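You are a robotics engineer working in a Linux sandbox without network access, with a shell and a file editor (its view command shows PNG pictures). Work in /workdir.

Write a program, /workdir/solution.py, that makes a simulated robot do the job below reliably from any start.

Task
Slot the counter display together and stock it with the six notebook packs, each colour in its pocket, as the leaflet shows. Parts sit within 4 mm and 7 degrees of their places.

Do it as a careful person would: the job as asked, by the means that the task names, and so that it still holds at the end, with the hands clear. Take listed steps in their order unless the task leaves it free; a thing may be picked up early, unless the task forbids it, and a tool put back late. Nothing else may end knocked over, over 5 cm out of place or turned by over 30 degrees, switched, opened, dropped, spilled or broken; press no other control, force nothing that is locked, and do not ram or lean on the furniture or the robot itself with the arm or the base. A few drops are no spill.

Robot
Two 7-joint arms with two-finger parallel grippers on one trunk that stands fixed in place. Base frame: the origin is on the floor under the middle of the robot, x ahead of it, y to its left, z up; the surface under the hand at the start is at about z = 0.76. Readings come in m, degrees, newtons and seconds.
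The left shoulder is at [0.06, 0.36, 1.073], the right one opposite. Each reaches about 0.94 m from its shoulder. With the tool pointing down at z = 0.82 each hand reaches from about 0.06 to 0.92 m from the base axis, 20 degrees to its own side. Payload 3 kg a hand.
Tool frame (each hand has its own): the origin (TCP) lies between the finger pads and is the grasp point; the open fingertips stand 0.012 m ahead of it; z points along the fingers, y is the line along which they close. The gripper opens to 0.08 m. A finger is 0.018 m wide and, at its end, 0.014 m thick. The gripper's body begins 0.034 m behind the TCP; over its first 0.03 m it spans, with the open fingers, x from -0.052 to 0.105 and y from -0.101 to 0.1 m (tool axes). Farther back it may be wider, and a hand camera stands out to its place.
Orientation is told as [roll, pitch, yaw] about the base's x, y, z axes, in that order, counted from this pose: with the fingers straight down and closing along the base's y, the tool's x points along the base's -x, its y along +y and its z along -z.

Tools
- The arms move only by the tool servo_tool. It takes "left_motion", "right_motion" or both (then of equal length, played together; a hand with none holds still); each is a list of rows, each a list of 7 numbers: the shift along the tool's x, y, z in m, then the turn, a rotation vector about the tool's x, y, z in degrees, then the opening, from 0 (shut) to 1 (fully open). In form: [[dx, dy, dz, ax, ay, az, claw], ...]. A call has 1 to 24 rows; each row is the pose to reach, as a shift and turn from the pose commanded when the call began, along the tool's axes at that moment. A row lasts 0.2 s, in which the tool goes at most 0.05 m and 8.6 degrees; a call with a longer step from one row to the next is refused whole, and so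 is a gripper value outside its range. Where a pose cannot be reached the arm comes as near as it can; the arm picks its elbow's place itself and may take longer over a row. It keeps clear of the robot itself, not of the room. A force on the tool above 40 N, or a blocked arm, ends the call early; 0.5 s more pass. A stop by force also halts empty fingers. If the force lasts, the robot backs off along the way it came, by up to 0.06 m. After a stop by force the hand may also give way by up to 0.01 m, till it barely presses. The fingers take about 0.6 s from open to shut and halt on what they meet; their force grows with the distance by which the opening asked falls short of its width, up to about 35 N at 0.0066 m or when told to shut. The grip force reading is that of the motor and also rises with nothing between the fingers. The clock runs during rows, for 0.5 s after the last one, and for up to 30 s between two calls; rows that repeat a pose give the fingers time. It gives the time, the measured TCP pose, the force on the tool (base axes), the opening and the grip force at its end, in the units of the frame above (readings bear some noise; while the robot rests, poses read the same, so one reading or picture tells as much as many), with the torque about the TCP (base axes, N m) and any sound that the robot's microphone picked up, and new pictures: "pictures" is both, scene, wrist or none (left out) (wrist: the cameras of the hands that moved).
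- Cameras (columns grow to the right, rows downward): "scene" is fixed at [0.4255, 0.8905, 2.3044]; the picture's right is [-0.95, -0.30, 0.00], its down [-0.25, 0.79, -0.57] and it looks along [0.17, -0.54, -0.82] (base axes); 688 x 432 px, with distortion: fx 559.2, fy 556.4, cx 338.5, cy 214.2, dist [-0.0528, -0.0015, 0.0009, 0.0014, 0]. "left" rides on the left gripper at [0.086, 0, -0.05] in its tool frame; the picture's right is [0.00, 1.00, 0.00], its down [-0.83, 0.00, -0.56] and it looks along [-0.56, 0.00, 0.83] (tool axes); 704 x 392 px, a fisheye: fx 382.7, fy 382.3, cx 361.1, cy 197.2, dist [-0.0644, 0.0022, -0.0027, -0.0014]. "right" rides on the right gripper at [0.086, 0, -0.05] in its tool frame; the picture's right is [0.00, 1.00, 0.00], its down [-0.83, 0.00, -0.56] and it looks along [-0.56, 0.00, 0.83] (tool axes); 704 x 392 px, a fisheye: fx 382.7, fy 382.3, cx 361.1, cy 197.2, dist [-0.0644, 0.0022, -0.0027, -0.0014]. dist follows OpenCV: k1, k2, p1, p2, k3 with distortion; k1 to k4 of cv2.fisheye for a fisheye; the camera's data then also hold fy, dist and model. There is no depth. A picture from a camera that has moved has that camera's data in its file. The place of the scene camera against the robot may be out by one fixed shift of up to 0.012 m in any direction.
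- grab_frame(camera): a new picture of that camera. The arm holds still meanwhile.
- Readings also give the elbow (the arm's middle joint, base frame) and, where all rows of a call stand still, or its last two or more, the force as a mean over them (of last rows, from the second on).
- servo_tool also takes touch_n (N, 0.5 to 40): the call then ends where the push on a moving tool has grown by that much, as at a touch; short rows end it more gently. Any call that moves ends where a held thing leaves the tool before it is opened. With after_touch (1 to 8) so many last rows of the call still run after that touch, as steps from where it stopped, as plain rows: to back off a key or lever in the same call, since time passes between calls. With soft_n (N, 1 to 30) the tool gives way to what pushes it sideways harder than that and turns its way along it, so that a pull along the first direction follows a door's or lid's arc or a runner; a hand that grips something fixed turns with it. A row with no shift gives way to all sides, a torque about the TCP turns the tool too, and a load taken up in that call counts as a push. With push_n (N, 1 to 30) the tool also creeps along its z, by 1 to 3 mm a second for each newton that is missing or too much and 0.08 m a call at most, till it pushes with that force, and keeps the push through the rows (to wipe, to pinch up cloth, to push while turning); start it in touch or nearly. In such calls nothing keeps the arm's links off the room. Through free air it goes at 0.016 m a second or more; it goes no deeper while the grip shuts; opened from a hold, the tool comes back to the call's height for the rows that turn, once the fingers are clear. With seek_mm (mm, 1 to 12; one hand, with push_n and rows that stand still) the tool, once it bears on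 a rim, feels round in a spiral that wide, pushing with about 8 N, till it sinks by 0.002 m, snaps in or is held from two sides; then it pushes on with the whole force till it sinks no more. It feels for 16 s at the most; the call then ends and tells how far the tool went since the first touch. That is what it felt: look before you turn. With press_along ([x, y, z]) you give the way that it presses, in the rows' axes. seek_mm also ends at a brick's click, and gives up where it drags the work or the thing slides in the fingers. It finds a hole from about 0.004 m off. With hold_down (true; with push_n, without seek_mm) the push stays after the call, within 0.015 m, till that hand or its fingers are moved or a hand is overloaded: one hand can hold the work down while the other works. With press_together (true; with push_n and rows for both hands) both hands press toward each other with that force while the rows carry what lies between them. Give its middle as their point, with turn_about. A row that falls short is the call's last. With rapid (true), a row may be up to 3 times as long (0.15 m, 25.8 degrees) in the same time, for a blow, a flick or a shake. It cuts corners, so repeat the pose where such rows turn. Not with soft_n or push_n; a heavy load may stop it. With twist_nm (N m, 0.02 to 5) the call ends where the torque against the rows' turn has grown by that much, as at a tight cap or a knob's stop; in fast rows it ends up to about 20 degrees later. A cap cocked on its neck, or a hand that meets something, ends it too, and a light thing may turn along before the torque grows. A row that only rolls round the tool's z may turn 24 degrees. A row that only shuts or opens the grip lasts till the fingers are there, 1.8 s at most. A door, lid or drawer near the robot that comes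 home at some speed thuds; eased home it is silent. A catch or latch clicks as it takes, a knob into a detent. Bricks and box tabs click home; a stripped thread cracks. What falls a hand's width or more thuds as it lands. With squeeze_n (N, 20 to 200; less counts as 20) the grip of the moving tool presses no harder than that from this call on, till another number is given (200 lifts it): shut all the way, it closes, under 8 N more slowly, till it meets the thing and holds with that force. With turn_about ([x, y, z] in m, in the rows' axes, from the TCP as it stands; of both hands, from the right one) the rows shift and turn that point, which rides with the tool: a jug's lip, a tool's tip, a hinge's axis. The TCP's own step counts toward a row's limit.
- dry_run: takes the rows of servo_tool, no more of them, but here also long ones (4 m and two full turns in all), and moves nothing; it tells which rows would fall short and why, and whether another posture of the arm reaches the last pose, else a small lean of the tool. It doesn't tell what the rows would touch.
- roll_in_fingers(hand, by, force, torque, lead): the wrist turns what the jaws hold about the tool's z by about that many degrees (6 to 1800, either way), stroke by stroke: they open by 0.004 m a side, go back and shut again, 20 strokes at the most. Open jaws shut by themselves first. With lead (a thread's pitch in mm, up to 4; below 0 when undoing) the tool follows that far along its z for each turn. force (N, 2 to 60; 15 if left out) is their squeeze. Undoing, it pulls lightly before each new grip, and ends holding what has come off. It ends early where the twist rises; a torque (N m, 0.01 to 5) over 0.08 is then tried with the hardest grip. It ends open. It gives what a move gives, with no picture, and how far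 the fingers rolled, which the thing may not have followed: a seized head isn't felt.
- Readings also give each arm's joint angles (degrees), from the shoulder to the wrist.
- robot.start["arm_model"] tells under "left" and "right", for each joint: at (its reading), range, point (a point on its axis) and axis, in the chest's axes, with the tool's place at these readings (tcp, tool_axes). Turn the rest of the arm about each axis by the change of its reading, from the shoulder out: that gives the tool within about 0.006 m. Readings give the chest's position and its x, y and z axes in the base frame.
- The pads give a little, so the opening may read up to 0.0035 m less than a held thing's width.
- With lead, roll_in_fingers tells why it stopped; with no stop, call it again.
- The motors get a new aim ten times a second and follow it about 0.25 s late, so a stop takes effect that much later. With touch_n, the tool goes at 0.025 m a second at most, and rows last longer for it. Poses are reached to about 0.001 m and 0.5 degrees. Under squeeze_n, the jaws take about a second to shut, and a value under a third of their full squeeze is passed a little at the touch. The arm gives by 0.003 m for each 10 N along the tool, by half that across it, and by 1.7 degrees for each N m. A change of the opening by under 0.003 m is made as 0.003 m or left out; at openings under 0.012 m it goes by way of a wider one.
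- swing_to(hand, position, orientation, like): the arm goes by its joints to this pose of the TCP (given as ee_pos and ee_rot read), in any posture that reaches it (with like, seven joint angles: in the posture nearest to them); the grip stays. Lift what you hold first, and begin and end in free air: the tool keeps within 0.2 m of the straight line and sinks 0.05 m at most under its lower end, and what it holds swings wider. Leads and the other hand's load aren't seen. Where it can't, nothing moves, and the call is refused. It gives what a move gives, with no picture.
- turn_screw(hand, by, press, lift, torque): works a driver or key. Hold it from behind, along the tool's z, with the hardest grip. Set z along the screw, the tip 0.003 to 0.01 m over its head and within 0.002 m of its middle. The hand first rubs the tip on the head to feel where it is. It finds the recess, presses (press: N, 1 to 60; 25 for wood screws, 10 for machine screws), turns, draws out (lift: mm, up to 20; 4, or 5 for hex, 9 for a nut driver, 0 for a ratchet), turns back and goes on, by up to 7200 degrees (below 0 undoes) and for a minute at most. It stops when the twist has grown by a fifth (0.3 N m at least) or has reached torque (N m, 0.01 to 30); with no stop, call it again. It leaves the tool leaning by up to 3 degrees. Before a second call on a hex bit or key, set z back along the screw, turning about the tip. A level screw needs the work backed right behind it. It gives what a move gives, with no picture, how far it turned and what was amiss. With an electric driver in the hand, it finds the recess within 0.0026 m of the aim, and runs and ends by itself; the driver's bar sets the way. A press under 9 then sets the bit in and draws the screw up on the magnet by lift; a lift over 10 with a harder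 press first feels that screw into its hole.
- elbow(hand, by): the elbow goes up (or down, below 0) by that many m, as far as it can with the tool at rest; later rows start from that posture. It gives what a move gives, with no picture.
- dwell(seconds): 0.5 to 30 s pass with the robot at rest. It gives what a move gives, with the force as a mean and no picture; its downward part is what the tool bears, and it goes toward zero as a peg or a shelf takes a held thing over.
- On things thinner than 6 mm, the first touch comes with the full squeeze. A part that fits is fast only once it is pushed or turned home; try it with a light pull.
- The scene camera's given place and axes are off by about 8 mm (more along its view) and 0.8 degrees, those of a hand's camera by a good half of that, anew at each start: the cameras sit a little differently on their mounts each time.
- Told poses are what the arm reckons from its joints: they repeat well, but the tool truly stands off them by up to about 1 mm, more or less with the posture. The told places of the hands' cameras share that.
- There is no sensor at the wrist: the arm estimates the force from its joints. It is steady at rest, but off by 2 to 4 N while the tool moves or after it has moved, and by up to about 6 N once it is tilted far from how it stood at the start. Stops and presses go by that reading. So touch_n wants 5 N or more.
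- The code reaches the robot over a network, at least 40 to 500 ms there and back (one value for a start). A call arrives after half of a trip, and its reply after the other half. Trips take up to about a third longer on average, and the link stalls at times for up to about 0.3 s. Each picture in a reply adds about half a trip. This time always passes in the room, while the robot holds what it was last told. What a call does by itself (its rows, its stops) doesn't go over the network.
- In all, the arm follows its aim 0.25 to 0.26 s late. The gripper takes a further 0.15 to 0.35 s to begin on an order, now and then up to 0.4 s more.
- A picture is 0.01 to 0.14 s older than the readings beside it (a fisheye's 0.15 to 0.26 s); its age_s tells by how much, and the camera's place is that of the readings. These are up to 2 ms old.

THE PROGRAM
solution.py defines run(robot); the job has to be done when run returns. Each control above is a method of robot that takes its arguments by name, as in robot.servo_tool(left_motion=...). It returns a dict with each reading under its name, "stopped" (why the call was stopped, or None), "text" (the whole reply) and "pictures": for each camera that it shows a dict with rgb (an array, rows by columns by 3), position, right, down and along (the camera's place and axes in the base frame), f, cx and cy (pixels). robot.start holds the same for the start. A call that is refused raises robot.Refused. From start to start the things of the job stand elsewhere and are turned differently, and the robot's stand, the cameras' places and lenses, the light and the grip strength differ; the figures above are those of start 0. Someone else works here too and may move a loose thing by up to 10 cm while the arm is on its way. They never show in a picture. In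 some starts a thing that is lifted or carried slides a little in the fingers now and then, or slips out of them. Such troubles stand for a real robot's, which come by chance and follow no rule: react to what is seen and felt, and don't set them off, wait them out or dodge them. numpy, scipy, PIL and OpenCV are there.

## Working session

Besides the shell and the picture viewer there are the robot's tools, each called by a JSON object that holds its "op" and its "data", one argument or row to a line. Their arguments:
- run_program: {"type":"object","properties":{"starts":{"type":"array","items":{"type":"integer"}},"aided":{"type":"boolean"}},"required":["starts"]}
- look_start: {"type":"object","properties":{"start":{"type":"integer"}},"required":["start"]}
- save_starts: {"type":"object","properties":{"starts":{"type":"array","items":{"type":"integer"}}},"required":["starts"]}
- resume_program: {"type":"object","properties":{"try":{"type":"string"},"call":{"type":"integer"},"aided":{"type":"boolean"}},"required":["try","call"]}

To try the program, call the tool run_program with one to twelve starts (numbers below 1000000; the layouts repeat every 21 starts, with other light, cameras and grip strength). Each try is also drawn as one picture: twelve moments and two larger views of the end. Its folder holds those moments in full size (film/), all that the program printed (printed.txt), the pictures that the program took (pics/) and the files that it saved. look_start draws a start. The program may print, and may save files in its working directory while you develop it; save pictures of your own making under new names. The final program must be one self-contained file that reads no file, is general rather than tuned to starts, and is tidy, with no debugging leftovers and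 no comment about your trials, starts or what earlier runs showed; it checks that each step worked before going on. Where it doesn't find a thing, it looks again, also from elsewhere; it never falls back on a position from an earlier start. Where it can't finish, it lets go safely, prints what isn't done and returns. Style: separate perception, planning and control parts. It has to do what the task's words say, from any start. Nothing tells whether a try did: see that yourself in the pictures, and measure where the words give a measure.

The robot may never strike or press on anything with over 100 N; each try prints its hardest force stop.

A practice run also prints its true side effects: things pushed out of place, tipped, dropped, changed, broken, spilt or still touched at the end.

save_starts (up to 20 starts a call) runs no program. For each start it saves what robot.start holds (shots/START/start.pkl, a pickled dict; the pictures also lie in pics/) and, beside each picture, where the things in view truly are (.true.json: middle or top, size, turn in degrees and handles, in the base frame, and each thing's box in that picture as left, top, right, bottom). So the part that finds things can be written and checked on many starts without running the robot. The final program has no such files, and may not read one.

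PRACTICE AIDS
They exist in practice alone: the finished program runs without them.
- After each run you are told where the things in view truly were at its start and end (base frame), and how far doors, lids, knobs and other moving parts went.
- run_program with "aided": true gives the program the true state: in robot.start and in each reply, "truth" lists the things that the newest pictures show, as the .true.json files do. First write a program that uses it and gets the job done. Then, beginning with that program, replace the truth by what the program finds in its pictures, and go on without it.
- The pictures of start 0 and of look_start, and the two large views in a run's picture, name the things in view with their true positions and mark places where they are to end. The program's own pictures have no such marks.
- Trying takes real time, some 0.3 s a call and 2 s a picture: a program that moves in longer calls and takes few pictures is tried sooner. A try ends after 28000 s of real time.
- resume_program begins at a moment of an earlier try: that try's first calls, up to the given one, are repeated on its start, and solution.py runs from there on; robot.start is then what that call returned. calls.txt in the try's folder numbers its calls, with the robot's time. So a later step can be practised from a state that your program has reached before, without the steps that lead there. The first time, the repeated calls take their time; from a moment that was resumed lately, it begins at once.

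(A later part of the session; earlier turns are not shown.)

```bash
cd /workdir; sed -n 1,330p src/e_job.py
```

```text
# ======================================================================================
# JOB
# ======================================================================================

REST = {hand: tool_pose((0.38, 0.57 * SIDE[hand], 1.06)) for hand in HANDS}
SURVEYS = (
    (("left", (0.4, 0.22, 1.12), 0, 0), ("left", (0.6, 0.25, 1.12), 0, 0),
     ("right", (0.4, -0.2, 1.12), 0, 0), ("right", (0.62, -0.2, 1.13), -25, 0),
     ("right", (0.74, -0.4, 1.13), 10, -10)),
    (("left", (0.42, 0.45, 1.15), -50, 0), ("left", (0.66, 0.3, 1.15), -90, 0),
     ("left", (0.42, 0.15, 1.15), 30, 0), ("right", (0.42, -0.15, 1.15), -30, 0),
     ("right", (0.45, -0.5, 1.15), 40, 0), ("right", (0.72, -0.2, 1.15), -40, -10)),
)
GOOD_FIT = 0.5
ATTEMPTS = 4
SEATED = 0.007                                  # a part this near to its floor is past all narrows


class Table:
    """What stands where, as far as the pictures have shown. A group is a thing on the table,
    followed by the parts that it holds."""

    def __init__(self):
        self.mounts = {hand: np.eye(4) for hand in HANDS}
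        self.display = loaded("plinth")
        self.racks = [loaded("board rack", BOARD_RACK), loaded("pack rack", PACK_RACK),
                      loaded("post stand", POST_STAND)]
        self.loose = []

    @property
    def groups(self):
        return [self.display, *self.racks, *self.loose]

    @property
    def racked(self):
        return [body for rack in self.racks for body in rack]

    def scene(self, without=()):
        return [body for group in self.groups for body in group if body not in without]

    def group_of(self, body):
        return next(group for group in self.groups if body in group)

    def remove(self, body):
        self.group_of(body).remove(body)
        self.loose = [group for group in self.loose if group]

    def read(self, views):
        """Finds the whole kit. Returns the name of something that it could not find, if any."""
        scene = []
        for group in [self.display, *self.racks]:
            find(views, group, scene)
            scene += group
            if support(views, group, scene) < 0.7 * GOOD_FIT:
                return group[0].kind
        self.loose = []
        self.calibrate(views, self.groups)
        wanted = ["low riser", "tall riser"] * 2
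        while wanted:
            riser = find_loose(views, set(wanted), self.scene())
            if riser is None:
                return wanted[0]
            wanted.remove(riser.kind)
            self.loose.append([riser])
        self.calibrate(views, self.groups)
        packs = self.racks[1][1:]
        for pack, colour in zip(packs, pack_colours(views, packs, self.scene())):
            pack.name = f"{colour} pack"
        return None

    def calibrate(self, views, groups):
        """Finds how each camera truly sits on its hand, from its views of things of known shape."""
        mounts = {hand: Freedom([view for view in views if view.hand == hand], [0.002] * 3 + [0.5] * 3)
                  for hand in HANDS}
        for view in views:
            view.pose = view.told @ self.mounts[view.hand]
        refine(views, [body for group in groups for body in group], self.scene(),
               [*mounts.values(), *map(on_table, groups), *unsteady(views)], (6, 4, 2.5, 2))
        for hand, freedom in mounts.items():
            self.mounts[hand] = self.mounts[hand] @ step_pose(freedom.moved)

    def confirm(self, views, group, span=0.012, held=()):
        """Looks for a group near where it was. Tells whether it is there."""
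        before, scene = group[0].pose, [*self.scene(), *held]
        level = pose((*before[:2, 3], TABLE_Z), yaw_of(before))
        place_bodies(group, level)
        search(views, group, scene, level, [span, span, 0, 0, 0, 300 * span], budget=1500)
        refine(views, group, scene, [on_table(group), *unsteady(views)])
        if support(views, group, scene) >= GOOD_FIT:
            return True
        place_bodies(group, level)
        return False

    def find_again(self, views, group):
        """Looks far and wide for a group that is no longer where it was."""
        before, others = group[0].pose, self.scene(without=group)
        starts = [before @ pose((x, y, 0), yaw) for x, y, yaw in
                  itertools.product((-0.08, 0, 0.08), (-0.08, 0, 0.08), (-30, 0, 30))]
        for look in (lambda: hunt(views, group, others, starts, 0.04, 15), lambda: find(views, group, others)):
            look()
            if support(views, group, self.scene()) >= GOOD_FIT:
                return True
            place_bodies(group, before)
        return False

    def measure_part(self, views, part, spread, span):
        """Fits one part on its own, beside the group that it stands in."""
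        fit = fit_near(views, part, [], self.scene(), part.pose, [*span, 0, 0, 0],
                       lambda: [Freedom([part], spread, part.pose)])
        return fit >= 0.8 * GOOD_FIT

    def measure_held(self, views, part, tool, span):
        """Fits a held part and the display at once; the first view is that of the holding hand.
        A post shows too little of its ends to tell how high it is held."""
        frame, ends = pose(tool[:3, 3] - part.pose[:3, 3]) @ part.pose, part.kind != "post"
        fit = fit_near(views, part, self.display, [*self.scene(), part], frame,
                       [span * ends, 0, span * ends, 0, 1000 * span, 0],
                       lambda: [Freedom([part], [0.001 + 0.002 * ends, 0.0003, 0.003 * ends, 0.4, 3, 0.4], frame),
                                Freedom(self.display, [0.002, 0.002, 0.001, 0.15, 0.15, 0.5], self.display[0].pose),
                                *unsteady(views[1:], 0.001, 0.3)])
        return fit >= 0.8 * GOOD_FIT


def leaflet():
    """The leaflet's steps: the name of each part, and its place on the plinth."""
    steps = [("panel", panel_place(x)) for x in SLOT_X]
    steps += [(kind, board_place(kind)) for kind in BOARD_HEIGHT]
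    steps += [(kind, pocket_place(row, side)) for row, kind in ((1, "low riser"), (2, "tall riser"))
              for side in (0, 1)]
    steps += [(f"{colour} pack", pocket_place(row, side, POCKET_FLOOR[row]))
              for row, colours in enumerate(POCKETS) for side, colour in enumerate(colours)]
    return steps + [("post", post_place(x)) for x in HOLE_X] + [("header", HEADER_PLACE)]


class Job:
    def __init__(self, robot):
        self.arms, self.table = Arms(robot), Table()
        self.held = {}                  # hand: (part, the tool's pose in the part's frame)
        self.steps = leaflet()
        self.site, self.homes = None, {}

    # ---- Moving and looking

    def view(self, hand):
        arms = self.arms
        return View(arms.picture(hand), hand, self.table.mounts[hand],
                    {h: arms.tool(h) for h in HANDS}, {h: arms.opening(h) for h in HANDS})

    def movers(self, hand):
        return hand_movers(self.arms.opening(hand), *self.held.get(hand, ()))

    def hand_at(self, hand, tool=None):
        bodies = self.movers(hand)
        move_bodies(bodies, self.arms.aim[hand] if tool is None else tool)
        return bodies

    def go(self, hand, goal, make_way=True):
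        """Takes a hand and its load along a free route; an idle hand in the way goes to rest first."""
        other, start = OTHER[hand], self.arms.aim[hand]
        path, room = route(hand, start, goal, self.movers(hand), self.table.scene())
        if room < -0.002:
            raise Trouble(f"there is no free way for the {hand} hand")
        if make_way and other not in self.held:
            if clearance(self.movers(hand), path, self.hand_at(other), 0.08).min() < 0.065:
                self.rest(other)
        self.arms.travel(hand, path)

    def rest(self, hand):
        with suppress(FellShort):
            self.go(hand, REST[hand], make_way=False)
        if self.arms.wound_up(hand):
            self.arms.unwind(hand, REST[hand])

    def look_from(self, hand, tool):
        self.arms.set_opening(hand, FULL_OPENING)
        with suppress(FellShort):
            self.go(hand, tool)
        return self.view(hand)

    def look_at(self, hand, target, bearings, **options):
        """A view of the target by an empty hand, whose bearings count toward the other side."""
        keep_off = self.hand_at(OTHER[hand]) if OTHER[hand] in self.held else []
        tool = plan_lookout(hand, target, [-SIDE[hand] * bearing for bearing in bearings],
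                            self.table.scene(), keep_off, **options)
        if tool is None:
            raise Trouble(f"the {hand} hand finds no place to look from")
        return self.look_from(hand, tool)

    def survey(self):
        views = []
        for hand in HANDS:
            self.arms.straight(hand, raised(self.arms.aim[hand], 1.12 - self.arms.aim[hand][2, 3]))
        for stations in SURVEYS:
            for hand in HANDS:
                self.arms.straight(OTHER[hand], raised(REST[OTHER[hand]], 0.06), 0.045)
                for _, position, yaw, pitch in (station for station in stations if station[0] == hand):
                    self.arms.straight(hand, tool_pose(position, yaw, pitch), 0.045)
                    views.append(self.view(hand))
            missing = self.table.read(views)
            if missing is None:
                return
        raise Trouble(f"the {missing} was not found")

    def locate(self, group, views, span=0.012):
        """Makes sure of a group's place from these views, or else from further ones."""
        held = [body for hand in self.held for body in self.hand_at(hand)[2:]]
        if self.table.confirm(views, group, span, held):
            return
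        target = group[0].middle
        hands = sorted((hand for hand in HANDS if hand not in self.held), key=lambda h: -SIDE[h] * target[1])
        views = []
        for bearings in ((0, 30), (60, 90), (-40, -20)):
            views.append(self.look_at(hands[0], target, bearings, distances=(0.42, 0.48, 0.55), slants=((58, 0), (45, 0))))
            if self.table.find_again(views, group):
                return
        raise Trouble(f"the {group[0].name} is lost")

    # ---- Taking and putting down

    def take(self, part, plan):
        """Grips a part. The plan gives the grasp for the part's present place."""
        group = self.table.group_of(part)
        for _ in range(6):
            grasp = plan()
            if grasp is None:
                raise Trouble(f"the {part.name} cannot be gripped where it is")
            hand, before = grasp.hand, part.pose
            above = within_reach(hand, backed_off(part.pose @ grasp.grip, 0.065))
            views = [self.look_from(hand, above)]
            self.locate(group, views)
            if gap_between(before, part.pose)[0] > 0.008 or gap_between(before, part.pose)[1] > 5:
                continue
            if part is not group[0] and not self.table.measure_part(views, part, [0.001, 0.001, 0, 1, 0, 0.5], (0.004, 0.002, 0)):
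                raise Trouble(f"the {part.name} is not in its rack")
            if self.close_on(part, grasp):
                return hand
        raise Trouble(f"the {part.name} could not be gripped")

    def close_on(self, part, grasp):
        arms, hand, tool, width = self.arms, grasp.hand, part.pose @ grasp.grip, width_of(part)
        arms.set_opening(hand, gape_for(part))
        arms.straight(hand, within_reach(hand, backed_off(tool, 0.035)))
        stopped = arms.follow({hand: leg(hand, arms.aim[hand], tool, 0.005)}, touch_n=8)
        if not stopped:
            arms.settle(hand, tool, np.zeros(3), 0.0006)
            asked, squeeze = hold_for(part)
            arms.set_opening(hand, asked, squeeze)
            if max(asked + 0.002, width - 0.003) < arms.opening(hand) < width + 0.003:
                self.held[hand] = part, grasp.grip
                return True
            arms.set_opening(hand, gape_for(part))
        arms.straight(hand, within_reach(hand, backed_off(tool, 0.04)))
        return False

    def lift_out(self, hand):
        part, grip = self.held[hand]
        self.table.remove(part)
        up = (self.arms.aim[hand] @ inverse(grip))[:3, 2]
        self.arms.straight(hand, pose(0.035 * up) @ self.arms.aim[hand], 0.008)

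    def let_go(self, hand):
        part, grip = self.held.pop(hand)
        self.arms.set_opening(hand, gape_for(part))
        away = raised(backed_off(self.arms.aim[hand], 0.035), 0.01)
        self.arms.straight(hand, within_reach(hand, away), 0.012)

    def lower(self, hand, distance, newtons=8.0, narrows=()):
        """Goes down that far, gently at first, at last and past the narrows, which are given as depths.
        Returns how much of the way is left."""
        start = self.arms.tool(hand)[2, 3]
        depths = np.linspace(0, distance, int(np.ceil(distance / 0.0011)) + 1)[1:]
        near = np.abs(depths[:, None] - [0.003, *narrows, distance - 0.003]).min(1) < 0.0045
        self.arms.probe(hand, [-depth * EZ for depth in depths[near | (np.arange(len(depths)) % 8 == 0)]], newtons)
        return distance - (start - self.arms.tool(hand)[2, 3])

    # ---- Making room

    def frame_at_site(self):
        return [Body("plinth", self.site), *(Body(kind, self.site @ place) for kind, place in self.steps
                                             if kind == "panel" or kind in BOARD_HEIGHT),
                *self.table.display[1:]]

    def clear_away(self, zone):
        """Sets aside the risers that stand in the zone, or where they could not be gripped later."""
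        table, frame, goals = self.table, self.frame_at_site(), {}

        def fine(riser, others):
            place = next(place for name, place in self.steps if name == riser.kind)
            pocket = raised(self.site @ place, self.drop_height(riser))
            return (clearance([Body(riser.kind, np.eye(4))], riser.pose, zone)[0] >= 0.02
                    and any(plan_grasp(riser, others + frame, pocket @ turn, frame) for turn in turns_of(riser)))

        def plan(riser):
            others = table.scene(without=[riser])
            low, high = sorted(rack[0].pose[1, 3] for rack in table.racks[:2])
            spots = table_spots(riser.pose[:3, 3], (low - 0.115, high + 0.25))
            rooms = clearance([Body(riser.kind, np.eye(4))], spots, [*others, *frame, *zone])
            for margin, (spot, room) in itertools.product((0.05, 0.025), zip(spots, rooms)):
                if room >= margin and fine(Body(riser.kind, spot), others):
                    options = [(plan_grasp(riser, others, spot @ turn, others), spot @ turn) for turn in turns_of(riser)]
                    options = [option for option in options if option[0]]
                    if options:
                        grasp, goals[riser] = min(options, key=lambda option: option[0].cost)
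                        return grasp
            return None

        for _ in range(12):
            risers = [riser for riser, in table.loose
                      if not fine(riser, table.scene(without=[riser, *table.display]))]
            if not risers:
                return
            free = [riser for riser in risers if plan_grasp(riser, table.scene())]
            if not free:
                self.nudge(risers[0])
                continue
            riser = max(free, key=lambda body: body.middle[2])
            hand = self.take(riser, lambda: plan(riser))
            self.lift_out(hand)
            self.go(hand, raised(goals[riser] @ self.held[hand][1], 0.015))
            self.lower(hand, 0.017)
            riser.pose = goals[riser]
            table.loose.append([riser])
            self.let_go(hand)
        raise Trouble("the risers could not be set aside")

    def nudge(self, riser):
        plan = plan_nudge(riser, self.table.scene())
        if plan is None:
```

```bash
cd /workdir; sed -n 330,650p src/e_job.py; cat dev/tail.py dev/hooks.py dev/ev.sh dev/last.sh
```

```text
        if plan is None:
            raise Trouble(f"the {riser.name} is hemmed in")
        self.drag(self.table.group_of(riser), *plan, 6)

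    def bring_plinth(self):
        """Slides the plinth to where both hands reach all of it, and turns it to face the robot."""
        table, plinth = self.table, self.table.display[0]
        self.site = plan_site(plinth, table.racked)
        for attempt in range(12):
            distance, angle = gap_between(plinth.pose, self.site)
            slack = 1 + attempt // 8
            if distance < slack * SITE_SHIFT and angle < slack * SITE_TURN:
                return
            if distance > SITE_SHIFT * (1 if angle < SITE_TURN else 1.6):
                self.drag_plinth()
            else:
                self.turn_plinth()
        raise Trouble("the plinth could not be brought within reach")

    def hover(self, tools, group):
        """Brings shut hands over these poses. Tells whether the group still stands as it did."""
        before = group[0].pose
        for hand in HANDS:
            if hand not in tools or len(tools) > 1 and hand == "right":
                self.rest(hand)
        for hand, tool in tools.items():
            self.arms.set_opening(hand, 0)
            self.go(hand, raised(tool, 0.05), make_way=False)
        self.locate(group, [self.view(hand) for hand in tools])
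        distance, angle = gap_between(before, group[0].pose)
        return distance < 0.005 and angle < 2

    def rise_and_see(self, hands, group):
        aim = self.arms.aim
        self.arms.follow({hand: [raised(aim[hand], lift) for lift in (0.01, 0.04, 0.07, 0.1)] for hand in hands})
        aim.update({hand: self.arms.tool(hand) for hand in hands})
        self.locate(group, [self.view(hand) for hand in hands], 0.03)

    def drag(self, group, hand, tools, newtons):
        """Draws a thing over the table with shut fingertips on its top."""
        arms = self.arms
        if self.hover({hand: tools[0]}, group):
            arms.straight(hand, raised(tools[0], 0.006))
            if self.lower(hand, 0.012, 6) > 0.001:
                start = arms.tool(hand)
                path = [pose(tool[:3, 3] - tools[0][:3, 3]) @ arms.aim[hand] for tool in tools]
                arms.follow({hand: path[:1] * 2 + path}, push_n=newtons)
                arms.aim[hand] = arms.tool(hand)
                move_bodies(group, pose((arms.tool(hand) - start)[:3, 3] * (1, 1, 0)))
            self.rise_and_see([hand], group)

    def drag_plinth(self):
        display = self.table.display
        self.clear_away(swept_by(display[0], self.site))
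        plan = plan_drag(display[0], self.site, self.table.scene(without=display))
        if plan is None:
            raise Trouble("no hand gets at the plinth")
        self.drag(display, *plan, 15)

    def turn_plinth(self):
        arms, display = self.arms, self.table.display
        self.clear_away(swept_by(display[0], self.site))
        plan = plan_turn(display[0], self.site, self.table.scene(without=display))
        if plan is None:
            plan = plan_turn(display[0], self.site, self.table.racked)
            if plan is None:
                raise Trouble("there is no room to turn the plinth")
            hands = [body for grip in plan[0].values() for place in plan[1] for body in hand_bodies(place @ grip, 0)]
            self.clear_away(swept_by(display[0], self.site) + hands)
        grips, places = plan
        tools = {hand: places[0] @ grip for hand, grip in grips.items()}
        if not self.hover(tools, display):
            return
        down = {hand: [raised(tool, lift) for lift in np.linspace(0.045, 0, 10)] for hand, tool in tools.items()}
        if not arms.follow(down, touch_n=10):
            arms.carry_between([np.eye(4)] * 10)
            arms.carry_between([place @ inverse(places[0]) for place in places])
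            place_bodies(display, places[-1])
            apart = unit(arms.tool("left")[:3, 3] - arms.tool("right")[:3, 3])
            arms.follow({hand: [pose(apart * SIDE[hand] * 0.008) @ arms.aim[hand]] * 2 for hand in HANDS})
        self.rise_and_see(HANDS, display)

    def calibrate(self):
        plinth, views = self.table.display[0], []
        for hand in HANDS:
            for bearing, distance in ((0, 0.24), (85, 0.3), (160, 0.24), (60, 0.2)):
                views.append(self.look_at(hand, plinth.middle, (bearing, bearing - 20, bearing + 20),
                                          distances=distance + np.array([0, 0.04, 0.08, 0.14]), slants=((60, 0),)))
        self.locate(self.table.display, views)
        self.table.calibrate(views, [self.table.display])

    def slide_rack(self, rack, goal):
        """Slides a rack over the table by the foremost part in it."""
        table = self.table
        self.clear_away([Body(rack[0].kind, goal)])
        handle = min(rack[1:], key=lambda part: part.middle[0])
        hand = self.take(handle, lambda: plan_grasp(handle, table.scene(), goal @ inverse(rack[0].pose) @ handle.pose,
                                                    table.scene(without=rack)))
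        motion = goal @ inverse(rack[0].pose)
        self.arms.follow({hand: leg(hand, self.arms.aim[hand], motion @ self.arms.aim[hand], 0.005, 2)})
        move_bodies(rack, motion)
        self.let_go(hand)

    def pull_rack(self, rack):
        goal = plan_pull(rack, self.table.scene(without=[*rack, *(riser for riser, in self.table.loose)]))
        if goal is not None:
            self.homes.setdefault(rack[0], rack[0].pose)
            self.slide_rack(rack, goal)

    def return_racks(self):
        """A rack that was drawn far goes back as soon as its far parts are out."""
        for rack in self.table.racks:
            home = self.homes.get(rack[0])
            if home is not None and rack[0].kind != "post stand" and rack[1:] and all_in_reach(rack, home):
                if gap_between(rack[0].pose, home)[0] > 0.03:
                    self.slide_rack(rack, home)

    # ---- Fitting a part

    def drop_height(self, part):
        """Fingers do not fit into a pocket, so a riser is let go from the pocket's mouth."""
        if "riser" not in part.kind:
            return 0.0
        wall = BOARD_HEIGHT["high board" if part.kind == "low riser" else "tall board"]
        return wall - part.shape.size[2] + RISER_DEPTH + 0.003

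    def fetch(self, name, place):
        """Takes the handiest part of that name. Returns the hand and the place, turned to suit it."""
        table, places = self.table, {}

        def plan(part):
            options = [(plan_grasp(part, table.scene(), raised(table.display[0].pose @ place @ turn, self.drop_height(part)),
                                   table.scene(without=[part])), place @ turn) for turn in turns_of(part)]
            grasp, places[part] = min(options, key=lambda option: cost_of(option[0]))
            return grasp

        def choose():
            parts = [part for part in table.scene(without=table.display) if part.name == name]
            return min(parts, key=lambda part: (name != "panel" and cost_of(plan(part)), part.middle[0]))

        part = choose()
        group = table.group_of(part)
        if name == "post":
            too_far = group[0] not in self.homes and max(cost_of(plan(post)) for post in group[1:]) > 0.5
        else:
            too_far = part is not group[0] and not any(in_reach(grasp, part.pose) for grasp in grasps(part))
        if too_far:
            self.pull_rack(group)
        elif part is group[0] and plan(part) is None:
            self.clear_away([])
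        part = choose()
        hand = self.take(part, lambda: plan(part))
        part.goal = places[part]
        self.lift_out(hand)
        return hand

    def watch(self, hand, target, kind):
        """The other hand's view of the place where the part goes in."""
        bearings = {"panel": (70, 55, 85), "post": (100, 115, 85)}.get(kind, (45, 30, 60))
        return self.look_at(OTHER[hand], target, bearings)

    def align(self, hand, place, lift, span, watcher=None):
        """Measures the held part against the display, then brings it that high over its place.
        Returns by how much its foot was off."""
        part, grip = self.held[hand]
        views = [self.view(hand), watcher or self.view(OTHER[hand])]
        tool = self.arms.tool(hand)
        part.pose = tool @ inverse(grip)
        self.locate(self.table.display, views, 0.004)
        if not self.table.measure_held(views, part, tool, span):
            raise Trouble(f"the {part.name} is not to be seen in the fingers")
        grip = inverse(part.pose) @ tool
        self.held[hand] = part, grip
        goal = self.table.display[0].pose @ raised(place, lift)
        foot = np.outer((-0.5, 0.5), part.shape.size * EX)
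        miss = np.abs(apply(goal, foot) - apply(part.pose, foot))[:, :2].max()
        self.arms.settle(hand, goal @ grip, apply(inverse(grip), foot[1]))
        return miss

    def insert(self, hand, place):
        table, arms = self.table, self.arms
        part, grip = self.held[hand]
        plinth, drop = table.display[0], self.drop_height(part)
        if part.kind == "panel":
            corner = pose((0.07, 0, 0))
            entering = place @ corner @ pose(pitch=2.5) @ inverse(corner)
        elif part.kind in POCKETED:
            entering = pose((0, -0.0015, 0)) @ place
        else:
            entering = place
        body = [Body(part.kind, np.eye(4))]
        high = lift_for(body, plinth.pose @ entering, table.display, 0.014) + 0.02
        low = lift_for(body, plinth.pose @ entering, table.display, 0.004) + 0.003 * (part.kind == "post")
        self.go(hand, plinth.pose @ raised(entering, high) @ grip)
        watcher = self.watch(hand, apply(plinth.pose @ raised(entering, low), (0, 0, 0.02)), part.kind)
        self.align(hand, entering, low + 0.002, 0.012, watcher)
        for attempt in range(6):
            for _ in range(3):
                if self.align(hand, entering, low, 0.003) < 0.0012:
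                    break
            if part.kind == "panel":
                self.slot_in(hand, entering, place)
            elif part.kind in POCKETED:
                self.slide_in(hand, place, drop)
            else:
                self.work_in(hand, place)
            if self.height_over(hand, place) < (drop + 0.003 if drop else SEATED):
                return
            arms.straight(hand, raised(arms.aim[hand], low - self.height_over(hand, place)), 0.01)
            arms.straight(hand, plinth.pose @ raised(entering, low + 0.002) @ self.held[hand][1], 0.01)
        raise Trouble(f"the {part.name} does not go in")

    def height_over(self, hand, place):
        """How high the held part is over that place on the plinth."""
        return (self.arms.tool(hand) - self.table.display[0].pose @ place @ self.held[hand][1])[2, 3]

    def work_in(self, hand, place):
        """Lowers the held part into its place. Where it catches, it is wiggled under a light push."""
        part = self.held[hand][0]
        for _ in range(4):
            height = self.height_over(hand, place)
            self.lower(hand, height + 0.0035, 8, [height - NOTCH_ENTRY] * (part.kind in BOARD_HEIGHT))
            height = self.height_over(hand, place)
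            if height < SEATED:
                return
            self.arms.wiggle(hand, raised(self.table.display[0].pose @ place, height), 0.002)
            if not SEATED < self.height_over(hand, place) < height - 0.002:
                return

    def slide_in(self, hand, place, drop):
        """A pocket's back wall is higher than its front: the part keeps off that wall till it is
        past its top, and then goes down close along it."""
        arms = self.arms
        if self.lower(hand, 0.011) < 0.002:
            arms.follow({hand: [pose(self.table.display[0].pose[:3, 1] * 0.002) @ arms.aim[hand]] * 2})
            if drop:
                self.lower(hand, self.height_over(hand, place) - drop)
            else:
                self.work_in(hand, place)

    def slot_in(self, hand, entering, place):
        """A panel's back corner finds the slot first; then its foot follows and is levelled."""
        arms, across = self.arms, self.table.display[0].pose[:3, 0]
        grip, deep = self.held[hand][1], SLOT_DEPTH - 0.012
        for width in (0, 0.003, 0.0045):
            if self.height_over(hand, entering) > deep + 0.003:
                if width:
                    sweep = [across * width * share - 0.001 * EZ for share in np.sin(np.linspace(0, 2 * np.pi, 21))]
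                    arms.follow({hand: [pose(shift) @ arms.aim[hand] for shift in sweep]})
                self.lower(hand, self.height_over(hand, entering) - deep, 6)
        if self.height_over(hand, entering) <= deep + 0.003:
            level = arms.aim[hand] @ inverse(entering @ grip) @ place @ grip
            arms.follow({hand: leg(hand, arms.aim[hand], level, 0.002, 0.8)})
            self.lower(hand, self.height_over(hand, place) + 0.0035)

    def check(self, hand, part, place):
        """Measures where the part has come to stand on the display."""
        table = self.table
        part.pose = table.display[0].pose @ place
        table.display.append(part)
        self.arms.set_opening(hand, FULL_OPENING)
        views = [self.view(hand), self.view(OTHER[hand])]
        self.locate(table.display, views, 0.004)
        seen = table.measure_part(views, part, [0.002, 0.001, 0.001, 1, 0.5, 0.5], (0.006, 0.003, 0.008))
        middle = pose(part.shape.middle)
        distance, angle = gap_between(table.display[0].pose @ place @ middle, part.pose @ middle)
        if not seen or distance > 0.003 or angle > 4:
            raise Trouble(f"the {part.name} does not sit in its place")

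    def fit(self, name, place):
        for hand in HANDS:
            if self.arms.wound_up(hand) and hand not in self.held:
                self.rest(hand)
        hand = next(iter(self.held), None) or self.fetch(name, place)
        part = self.held[hand][0]
        self.insert(hand, part.goal)
        self.let_go(hand)
        self.check(hand, part, part.goal)

    # ---- The whole job

    def recover(self):
        """Brings the hands back into free air after a step that went wrong."""
        arms = self.arms
        for hand in HANDS:
            if hand in self.held and not arms.holds(hand):
                self.find_dropped(hand)

    def find_dropped(self, hand):
        part, grip = self.held.pop(hand)
        last = self.arms.tool(hand) @ inverse(grip)
        part.pose = pose((*last[:2, 3], TABLE_Z), yaw_of(last))
        self.table.loose.append([part])
        self.arms.set_opening(hand, FULL_OPENING)
        self.arms.straight(hand, within_reach(hand, raised(self.arms.aim[hand], 0.08)))
        self.locate([part], [self.view(hand)], 0.04)

    def persist(self, step, *arguments):
        for _ in range(ATTEMPTS - 1):
            try:
                return step(*arguments)
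            except Trouble as trouble:
                print(f"Trying again: {trouble}.")
                self.recover()
        return step(*arguments)

    def work(self):
        for step in (self.survey, self.bring_plinth, self.calibrate):
            self.persist(step)
        while self.steps:
            self.persist(self.fit, *self.steps[0])
            self.steps.pop(0)
            self.persist(self.return_racks)


def run(robot):
    job = Job(robot)
    job.work()
    for hand in HANDS:
        job.rest(hand)


# ---------------- DEV TAIL ----------------
import pickle as _pk, base64 as _b64, time as _tm, traceback as _tb, zlib as _zl
np.set_printoptions(precision=4, suppress=True, linewidth=220)
_CFG = __CFG__
_S = dict(n=0, t=0.0, truth={}, job=None, k=0, shots={})
def _log(*a):
    line = ' '.join(map(str, (f"[{_S['n']:4d} {_S['t']:6.1f}]", *a))); open('log.txt', 'a').write(line + '\n'); _S['last'] = line[-160:]
def _fmt(T):
    e = Rotation.from_matrix(T[:3, :3]).as_euler('xyz', degrees=True)
    return '(%.1f %.1f %.1f | %.2f %.2f %.2f)' % (*(T[:3, 3] * 1e3), *e)
def _d(a, b):
    s = pose_step(inverse(a) @ b)
    return '(%.2f %.2f %.2f | %.2f %.2f %.2f)' % (*(s[:3] * 1e3), *s[3:])
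class _Robot:
    def __init__(s, r): s.r = r; s.start = r.start; s.Refused = r.Refused; _S['t'] = r.start['time_s']
    def __getattr__(s, name):
        f = getattr(s.r, name)
        def g(**kw):
            _S['n'] += 1
            out = f(**kw); _S['t'] = out.get('time_s', _S['t'])
            if out.get('truth'): _S['truth'] = out['truth']
            if name != 'grab_frame':
                hs = [h for h in HANDS if h + '_motion' in kw or kw.get('hand') == h]
                snd = [l for l in out.get('text', '').split('\n') if 'sound' in l.lower() or 'heard' in l.lower() or 'fell short' in l.lower()]
                if 'push_n' in kw and _CFG.get('pushtext'): _log(out['text'][:400])
                if out.get('stopped') or snd or 'push_n' in kw or _CFG.get('verbose') or 'touch_n' in kw:
                    _log('   .', name, {k: v for k, v in kw.items() if 'motion' not in k}, 'STOP ' + str(out['stopped']).replace('the force on the tool changed by as much as was asked', 'touch').replace('stopped in ', '').replace("; the commanded pose now lies on the row's line, as far along as the tool got", '')[:_CFG.get('stoplen', 60)] if out.get('stopped') else '', *snd,
                         *[f"{h[0]} {np.array(out[h + '_ee_pos'])} F{out[h + '_contact_force']} w{out[h + '_gripper_width']}" for h in hs])
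            return out
        return g
def _overlay(view, bodies, scene, sc=1.5):
    im = cv2.resize(np.ascontiguousarray(view.rgb[:, :, ::-1]), None, fx=sc, fy=sc, interpolation=cv2.INTER_CUBIC)
    for l in outlines([view], bodies, scene, 300):
        for (u, v), o in zip(view.project(l.points), l.borne_out()):
            cv2.circle(im, (int(((u + .5) * sc - .5) * 16), int(((v + .5) * sc - .5) * 16)), 14, (0, 255, 0) if o else (255, 0, 255), -1, cv2.LINE_AA, 4)
    return np.ascontiguousarray(im[::-1, ::-1])
def _save(tag, views, bodies, scene, force=False):
    if not (_CFG.get('overlays') or force): return
    ims = [_overlay(v, bodies, scene, 1.5 if len(views) < 3 else 1) for v in views[:8]]
    nc = 1 if len(ims) < 3 else 2
    while len(ims) % nc: ims.append(ims[0] * 0)
    _S['k'] += 1
    cv2.imwrite(f"o{_S['n']:04d}_{_S['k']:03d}_{tag.replace(' ', '_')}.jpg", np.vstack([np.hstack(ims[i:i + nc]) for i in range(0, len(ims), nc)]))
def _wrap(cls, name, before=None, after=None):
    f = getattr(cls, name)
    def g(self, *a, **k):
        ctx = before(self, *a, **k) if before else None
        r = f(self, *a, **k)
        if after: after(self, ctx, r, *a, **k)
        return r
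    setattr(cls, name, g)
__HOOKS__
class _P(_pk.Pickler):
    def persistent_id(s, o):
        if isinstance(o, Shape): return 'S' + next(k for k, v in SHAPES.items() if v is o)
        if isinstance(o, _Robot): return 'R'
        if isinstance(o, type) and o.__name__ in globals() and globals()[o.__name__] is o and o.__module__ == __name__: return 'C' + o.__name__
        return None
    def reducer_override(s, o):
        if type(o).__module__ == __name__ and not isinstance(o, (type, Shape, _Robot)) and hasattr(o, '__dict__'):
            import copyreg
            return copyreg._reconstructor, (type(o), object, None), {k: v for k, v in o.__dict__.items() if k != 'state'}
        return NotImplemented
class _U(_pk.Unpickler):
    def persistent_load(s, i): return SHAPES[i[1:]] if i[0] == 'S' else _S['robot'] if i == 'R' else globals()[i[1:]]
def _dump(job, tag):
    with open(f"state_{_S['n']:04d}_{tag.replace(' ', '_')}.pkl", 'wb') as f: _P(f).dump(job)
_run = run
def run(robot):
    import io
    _S['robot'] = robot = _Robot(robot)
    if _CFG.get('state'):
        job = _U(io.BytesIO(_zl.decompress(_b64.b64decode(_CFG['state'])))).load()
        job.arms.state = robot.start; _S['n'] = _CFG['call']
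        def init(self, robot): self.__dict__.update(job.__dict__)
        Job.__init__ = init
    t = _tm.process_time()
    try: _run(robot)
    except _Done: _log('DEV STOP')
    except Exception: _log('EXC', '\n'.join(l for l in _tb.format_exc().split('\n') if ('File' in l and not l.endswith(' in g')) or l[:1] not in ' ')[-700:])
    print(_S.get('last', ''))
    _log('end; cpu %.0f' % (_tm.process_time() - t))
    if _CFG.get('shots'): _pk.dump(_S['shots'], open('shots.pkl', 'wb'))
class _Done(BaseException): pass
def _rel(tb, p): return _fmt(inverse(tb.display[0].pose) @ p.pose)
_wrap(Table, 'read', None, lambda s, c, r, views: (_log('read ->', r, *[f"\n      {g[0].kind} {_fmt(g[0].pose)} sup {support(views, g, s.scene()):.2f}" for g in s.groups], [p.name for p in s.racks[1][1:]]), _save('read', views, s.scene(), s.scene(), r is not None)))
_wrap(Table, 'calibrate', None, lambda s, c, r, views, groups: (_log('mounts', *[_d(np.eye(4), s.mounts[h]) for h in HANDS], 'plinth', _fmt(s.display[0].pose)), len(groups) == 1 and _save('calib', views, groups[0], s.scene())))
_wrap(Table, 'confirm', lambda s, v, g, *a, **k: g[0].pose, lambda s, c, r, views, g, *a, **k: ((not r or gap_between(c, g[0].pose)[0] > 0.001) and _log('  confirm', g[0].kind, r, _d(c, g[0].pose), 'sup %.2f' % support(views, g, s.scene())), not r and _save('NOconfirm ' + g[0].kind, views, g, s.scene(), True)))
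_wrap(Table, 'find_again', lambda s, v, g: g[0].pose, lambda s, c, r, views, g: (_log('  find_again', g[0].kind, r, _d(c, g[0].pose)), _save('again ' + g[0].kind, views, g, s.scene(), True)))
_wrap(Table, 'measure_part', lambda s, v, p, *a, **k: p.pose, lambda s, c, r, views, p, *a, **k: (_log('  part', p.name, r, _d(c, p.pose), 'sup %.2f' % support(views, [p], s.scene())), _save('part ' + p.name, views, [p], s.scene(), not r)))
_wrap(Table, 'measure_held', lambda s, v, p, *a, **k: (p.pose, s.display[0].pose), lambda s, c, r, views, p, *a, **k: (_log('  held', r, 'moved', _d(c[0], p.pose), 'disp', _d(c[1], s.display[0].pose), 'rel', _rel(s, p), 'sup', *['%.2f' % support([v], [p], [*s.scene(), p]) for v in views]), _save('held ' + p.name, views, [p, *s.display], [*s.scene(), p], not r)))
def _stage(name):
    def before(s, *a, **k):
        tag = name + (' ' + a[0] if a and isinstance(a[0], str) else '')
        _S['stage'] = _S.get('stage', 0) + 1
        _dump(s, tag); _log('=====', tag)
        if _S['stage'] > _CFG.get('stages', 99): raise _Done()
    _wrap(Job, name, before)
    f = getattr(Job, name)
    def g(s, *a, **k):
        if _CFG.get('skip') and name != _CFG['skip']: return
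        _CFG['skip'] = None
        return f(s, *a, **k)
    setattr(Job, name, g)
for _n in ('survey', 'bring_plinth', 'calibrate', 'fit'): _stage(_n)
_wrap(Job, 'close_on', None, lambda s, c, r, p, g: _log(' close_on', p.name, g.hand, _fmt(g.grip @ DOWN), r, 'w', s.arms.opening(g.hand)))
_wrap(Job, 'lower', None, lambda s, c, r, h, d, *a: _log('  lower %.1f left %.1f' % (d * 1e3, r * 1e3)))
_wrap(Job, 'drag', lambda s, g, h, t, n: _log(' drag', g[0].kind, h, len(t), _fmt(t[0] @ DOWN), _fmt(t[-1] @ DOWN)), lambda s, c, r, g, *a: _log(' dragged to', _fmt(g[0].pose)))
_wrap(Job, 'turn_plinth', lambda s: _log(' turn'), lambda s, c, r, *a: _log(' turned to', _fmt(s.table.display[0].pose)))
_wrap(Job, 'slide_rack', lambda s, r, g: _log(' slide', r[0].kind, _d(r[0].pose, g)))
_wrap(Job, 'nudge', lambda s, r: _log(' nudge', r.kind, _fmt(r.pose)))
_travel = Arms.travel
def _trav(s, hand, path, *a, **k):
    start = s.aim[hand]; q = s.state[hand + '_joint angles']
    try: return _travel(s, hand, path, *a, **k)
    except Trouble:
        _log('TRAVEL FAIL', hand, _fmt(start @ DOWN), '->', _fmt(path[-1] @ DOWN), 'at', _fmt(s.tool(hand) @ DOWN), 'q', q, '->', s.state[hand + '_joint angles'], 'wrist', wrist(hand, start), wrist(hand, path[-1]), 'other', _fmt(s.tool(OTHER[hand]) @ DOWN), 'elbows', s.state['left_elbow'], s.state['right_elbow'], 'WHY', s.robot.r.dry_run(**{hand + '_motion': [[*pose_step(inverse(s.aim[hand]) @ path[-1]).tolist(), 1]]})['text'][:300] if not s.state['stopped'] and _CFG.get('why') else '')
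        raise
Arms.travel = _trav
_wrap(Job, 'insert', None, lambda s, c, r, h, place: _log(' inserted, height %.1f' % (s.height_over(h, place) * 1e3)))
_wrap(Arms, 'unwind', lambda s, h, t: (s.state[h + '_joint angles'], _S['t']), lambda s, c, r, h, t: _log('  unwind', h, c[0], '->', s.state[h + '_joint angles'], '%.1fs' % (_S['t'] - c[1])))
_wrap(Job, 'recover', lambda s: _log('RECOVER', repr(__import__('sys').exc_info()[1])[:200]))
def _fd(s, hand):
    part, grip = s.held[hand]; P = s.arms.tool(hand) @ inverse(grip)
    _log('SLIP', part.name, _fmt(P), 'room below', '%.3f' % clearance([Body(part.kind, np.eye(4))], P, s.table.scene(without=[part]), 0.3)[0])
    if 'riser' not in part.kind and _CFG.get('slipstop'):
        s.arms.robot.grab_frame(camera='scene'); raise _Done()
_wrap(Job, 'find_dropped', _fd)
# usage: ev.sh RUNPREFIX [width]  -> notable events of each start
for d in /workdir/runs/$1_*; do echo "## $(basename $d)"; grep -E "RECOVER|SLIP|FAIL|EXC|Error|Trouble:|limit|again|False|nudge|end;|DEV|GAVE|LOST|FOUND" $d/log.txt | sed 's/  */ /g; s/servo_tool //; s/the commanded pose is now the measured one//' | cut -c1-${2:-170}; done
d=$(ls -d /workdir/runs/* | tail -${2:-1} | head -1); echo $d; cut -c1-${1:-200} $d/log.txt | grep -v "touch_n': [0-9.]*}  " | sed 's/  */ /g; s/servo_tool //; s/touch_n/t/'
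```

```bash
cd /workdir; bash dev/ev.sh 025 200; ls runs/025_start0 runs/025_start8; ls runs/025_start0/film
```

```text
## 025_start0
[ 312 647.2] close_on low board left (-68.0 0.0 75.0 | 0.00 0.00 0.00) False w 0.0151
[ 348 704.3] close_on high board left (-68.0 0.0 93.0 | 0.00 0.00 0.00) False w 0.0151
[ 547 1040.1] RECOVER Trouble('the tall riser does not sit in its place')
[ 547 1040.1] EXC Traceback (most recent call last):
ValueError: min() iterable argument is empty
[ 547 1040.1] end; cpu 85
## 025_start1
[ 257 574.8] TRAVEL FAIL left (564.6 340.3 810.5 | -0.15 0.06 -98.07) -> (564.7 340.2 845.5 | -0.15 0.06 -98.07) at (564.5 339.8 841.8 | -0.20 0.20 -98.00) q [37.7, 25.5, -32.0, 134.3, 29.5, 27.1, -11
[ 257 574.8] RECOVER Trouble('the left hand was stopped in row 5 (left hand): the held thing left the tool; ')
[ 257 574.8] SLIP price board (554.9 272.6 796.6 | -0.20 0.20 -98.00) room below 0.014
[ 258 574.8] DEV STOP
[ 258 574.8] end; cpu 52
## 025_start3
[ 336 644.5] confirm low riser False (-0.00 0.00 0.00 | -0.00 -0.00 0.00) sup 0.06
[ 338 647.7] find_again low riser True (-18.19 -94.99 -0.00 | -0.00 -0.00 3.03)
[ 367 693.3] RECOVER Trouble('the low riser does not sit in its place')
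[ 403 756.7] EXC Traceback (most recent call last):
ValueError: min() iterable argument is empty
[ 403 756.7] end; cpu 69
## 025_start4
[ 107 237.6] . {'push_n': 12, 'press_together': True} STOP row 5 (left hand): the force on the tool passed its limit at l [0.5327 0.1852 0.7852] F[1.0, 3.3, 2.7] w0.0 r [ 0.554 -0.1015 0.7847] F[-1.0,
[ 403 741.8] RECOVER Trouble('the tall board does not sit in its place')
[ 405 747.5] EXC Traceback (most recent call last):
ValueError: min() iterable argument is empty
[ 405 747.5] end; cpu 67
## 025_start8
[ 44 109.1] TRAVEL FAIL right (522.9 -192.4 823.8 | -0.07 0.10 33.56) -> (515.0 -271.0 804.0 | 0.00 0.00 0.00) at (514.7 -270.6 805.5 | 0.10 0.10 0.20) q [-27.6, 25.5, 43.3, 136.5, -37.0, 29.8, 12.6] 
[ 44 109.1] RECOVER Trouble('the right hand was stopped in row 6 (right hand): the held thing left the tool; ')
[ 44 109.1] SLIP low riser (514.6 -270.5 776.5 | 0.10 0.10 0.20) room below 0.070
[ 56 136.2] confirm plinth False (-0.00 0.00 -0.00 | -0.00 0.00 -0.00) sup 0.06
[ 59 143.4] find_again plinth True (5.55 144.85 -0.00 | 0.00 -0.00 -6.73)
[ 370 738.8] held False moved (-1.94 -0.07 0.45 | 0.14 1.12 -0.18) disp (-0.00 0.12 -0.16 | 0.14 -0.07 0.12) rel (0.9 -66.3 77.0 | 0.11 1.13 0.19) sup 0.06 0.25
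[ 370 738.8] RECOVER Trouble('the price board is not to be seen in the fingers')
[ 392 773.5] held False moved (1.53 -0.17 6.91 | 0.09 -4.12 -0.14) disp (0.02 0.05 0.17 | 0.05 -0.06 0.03) rel (4.5 -67.3 84.3 | 0.31 -4.13 0.10) sup 0.05 0.56
[ 392 773.5] RECOVER Trouble('the price board is not to be seen in the fingers')
[ 453 872.2] TRAVEL FAIL left (691.9 371.7 893.8 | 0.28 -0.07 -85.35) -> (543.9 61.3 1025.0 | -0.00 -0.00 -88.04) at (656.5 298.2 1049.5 | 0.40 0.00 -85.80) q [0.8, 26.7, -2.0, 109.1, 1.4, 43.9, -87.3
[ 453 872.2] RECOVER Trouble('the left hand was stopped in row 7 (left hand): the held thing left the tool; ')
[ 453 872.2] SLIP high board (662.1 230.4 956.5 | 0.40 0.00 -85.80) room below 0.077
[ 454 872.2] DEV STOP
[ 454 872.2] end; cpu 77
## 025_start9
[ 342 637.1] RECOVER Trouble('the low riser cannot be gripped where it is')
[ 342 637.1] RECOVER Trouble('the low riser cannot be gripped where it is')
[ 342 637.1] RECOVER Trouble('the low riser cannot be gripped where it is')
[ 342 637.1] EXC Traceback (most recent call last):
<run_path>.Trouble: the low riser cannot be gripped where it is
[ 342 637.1] end; cpu 291
runs/025_start0:
calls.txt
film
film.png
log.txt
pics
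printed.txt
solution.py
state_0000_survey.pkl
state_0014_bring_plinth.pkl
state_0097_calibrate.pkl
state_0118_fit_panel.pkl
state_0152_fit_panel.pkl
state_0184_fit_panel.pkl
state_0277_fit_price_board.pkl
state_0306_fit_low_board.pkl
state_0342_fit_high_board.pkl
state_0378_fit_tall_board.pkl
state_0417_fit_low_riser.pkl
state_0451_fit_low_riser.pkl
state_0484_fit_tall_riser.pkl
state_0520_fit_tall_riser.pkl
state_0547_fit_tall_riser.pkl

runs/025_start8:
calls.txt
film
film.png
log.txt
o0056_001_NOconfirm_plinth.jpg
o0059_002_again_plinth.jpg
o0370_003_held_price_board.jpg
o0392_004_held_price_board.jpg
pics
printed.txt
solution.py
state_0000_survey.pkl
state_0014_bring_plinth.pkl
state_0047_bring_plinth.pkl
state_0118_calibrate.pkl
state_0138_fit_panel.pkl
state_0220_fit_panel.pkl
state_0255_fit_panel.pkl
state_0320_fit_price_board.pkl
state_0370_fit_price_board.pkl
state_0392_fit_price_board.pkl
state_0412_fit_low_board.pkl
state_0443_fit_high_board.pkl
00_0s.png
01_65s.png
02_93s.png
03_136s.png
04_196s.png
05_245s.png
06_348s.png
07_435s.png
08_599s.png
09_826s.png
10_916s.png
11_1041s.png
```

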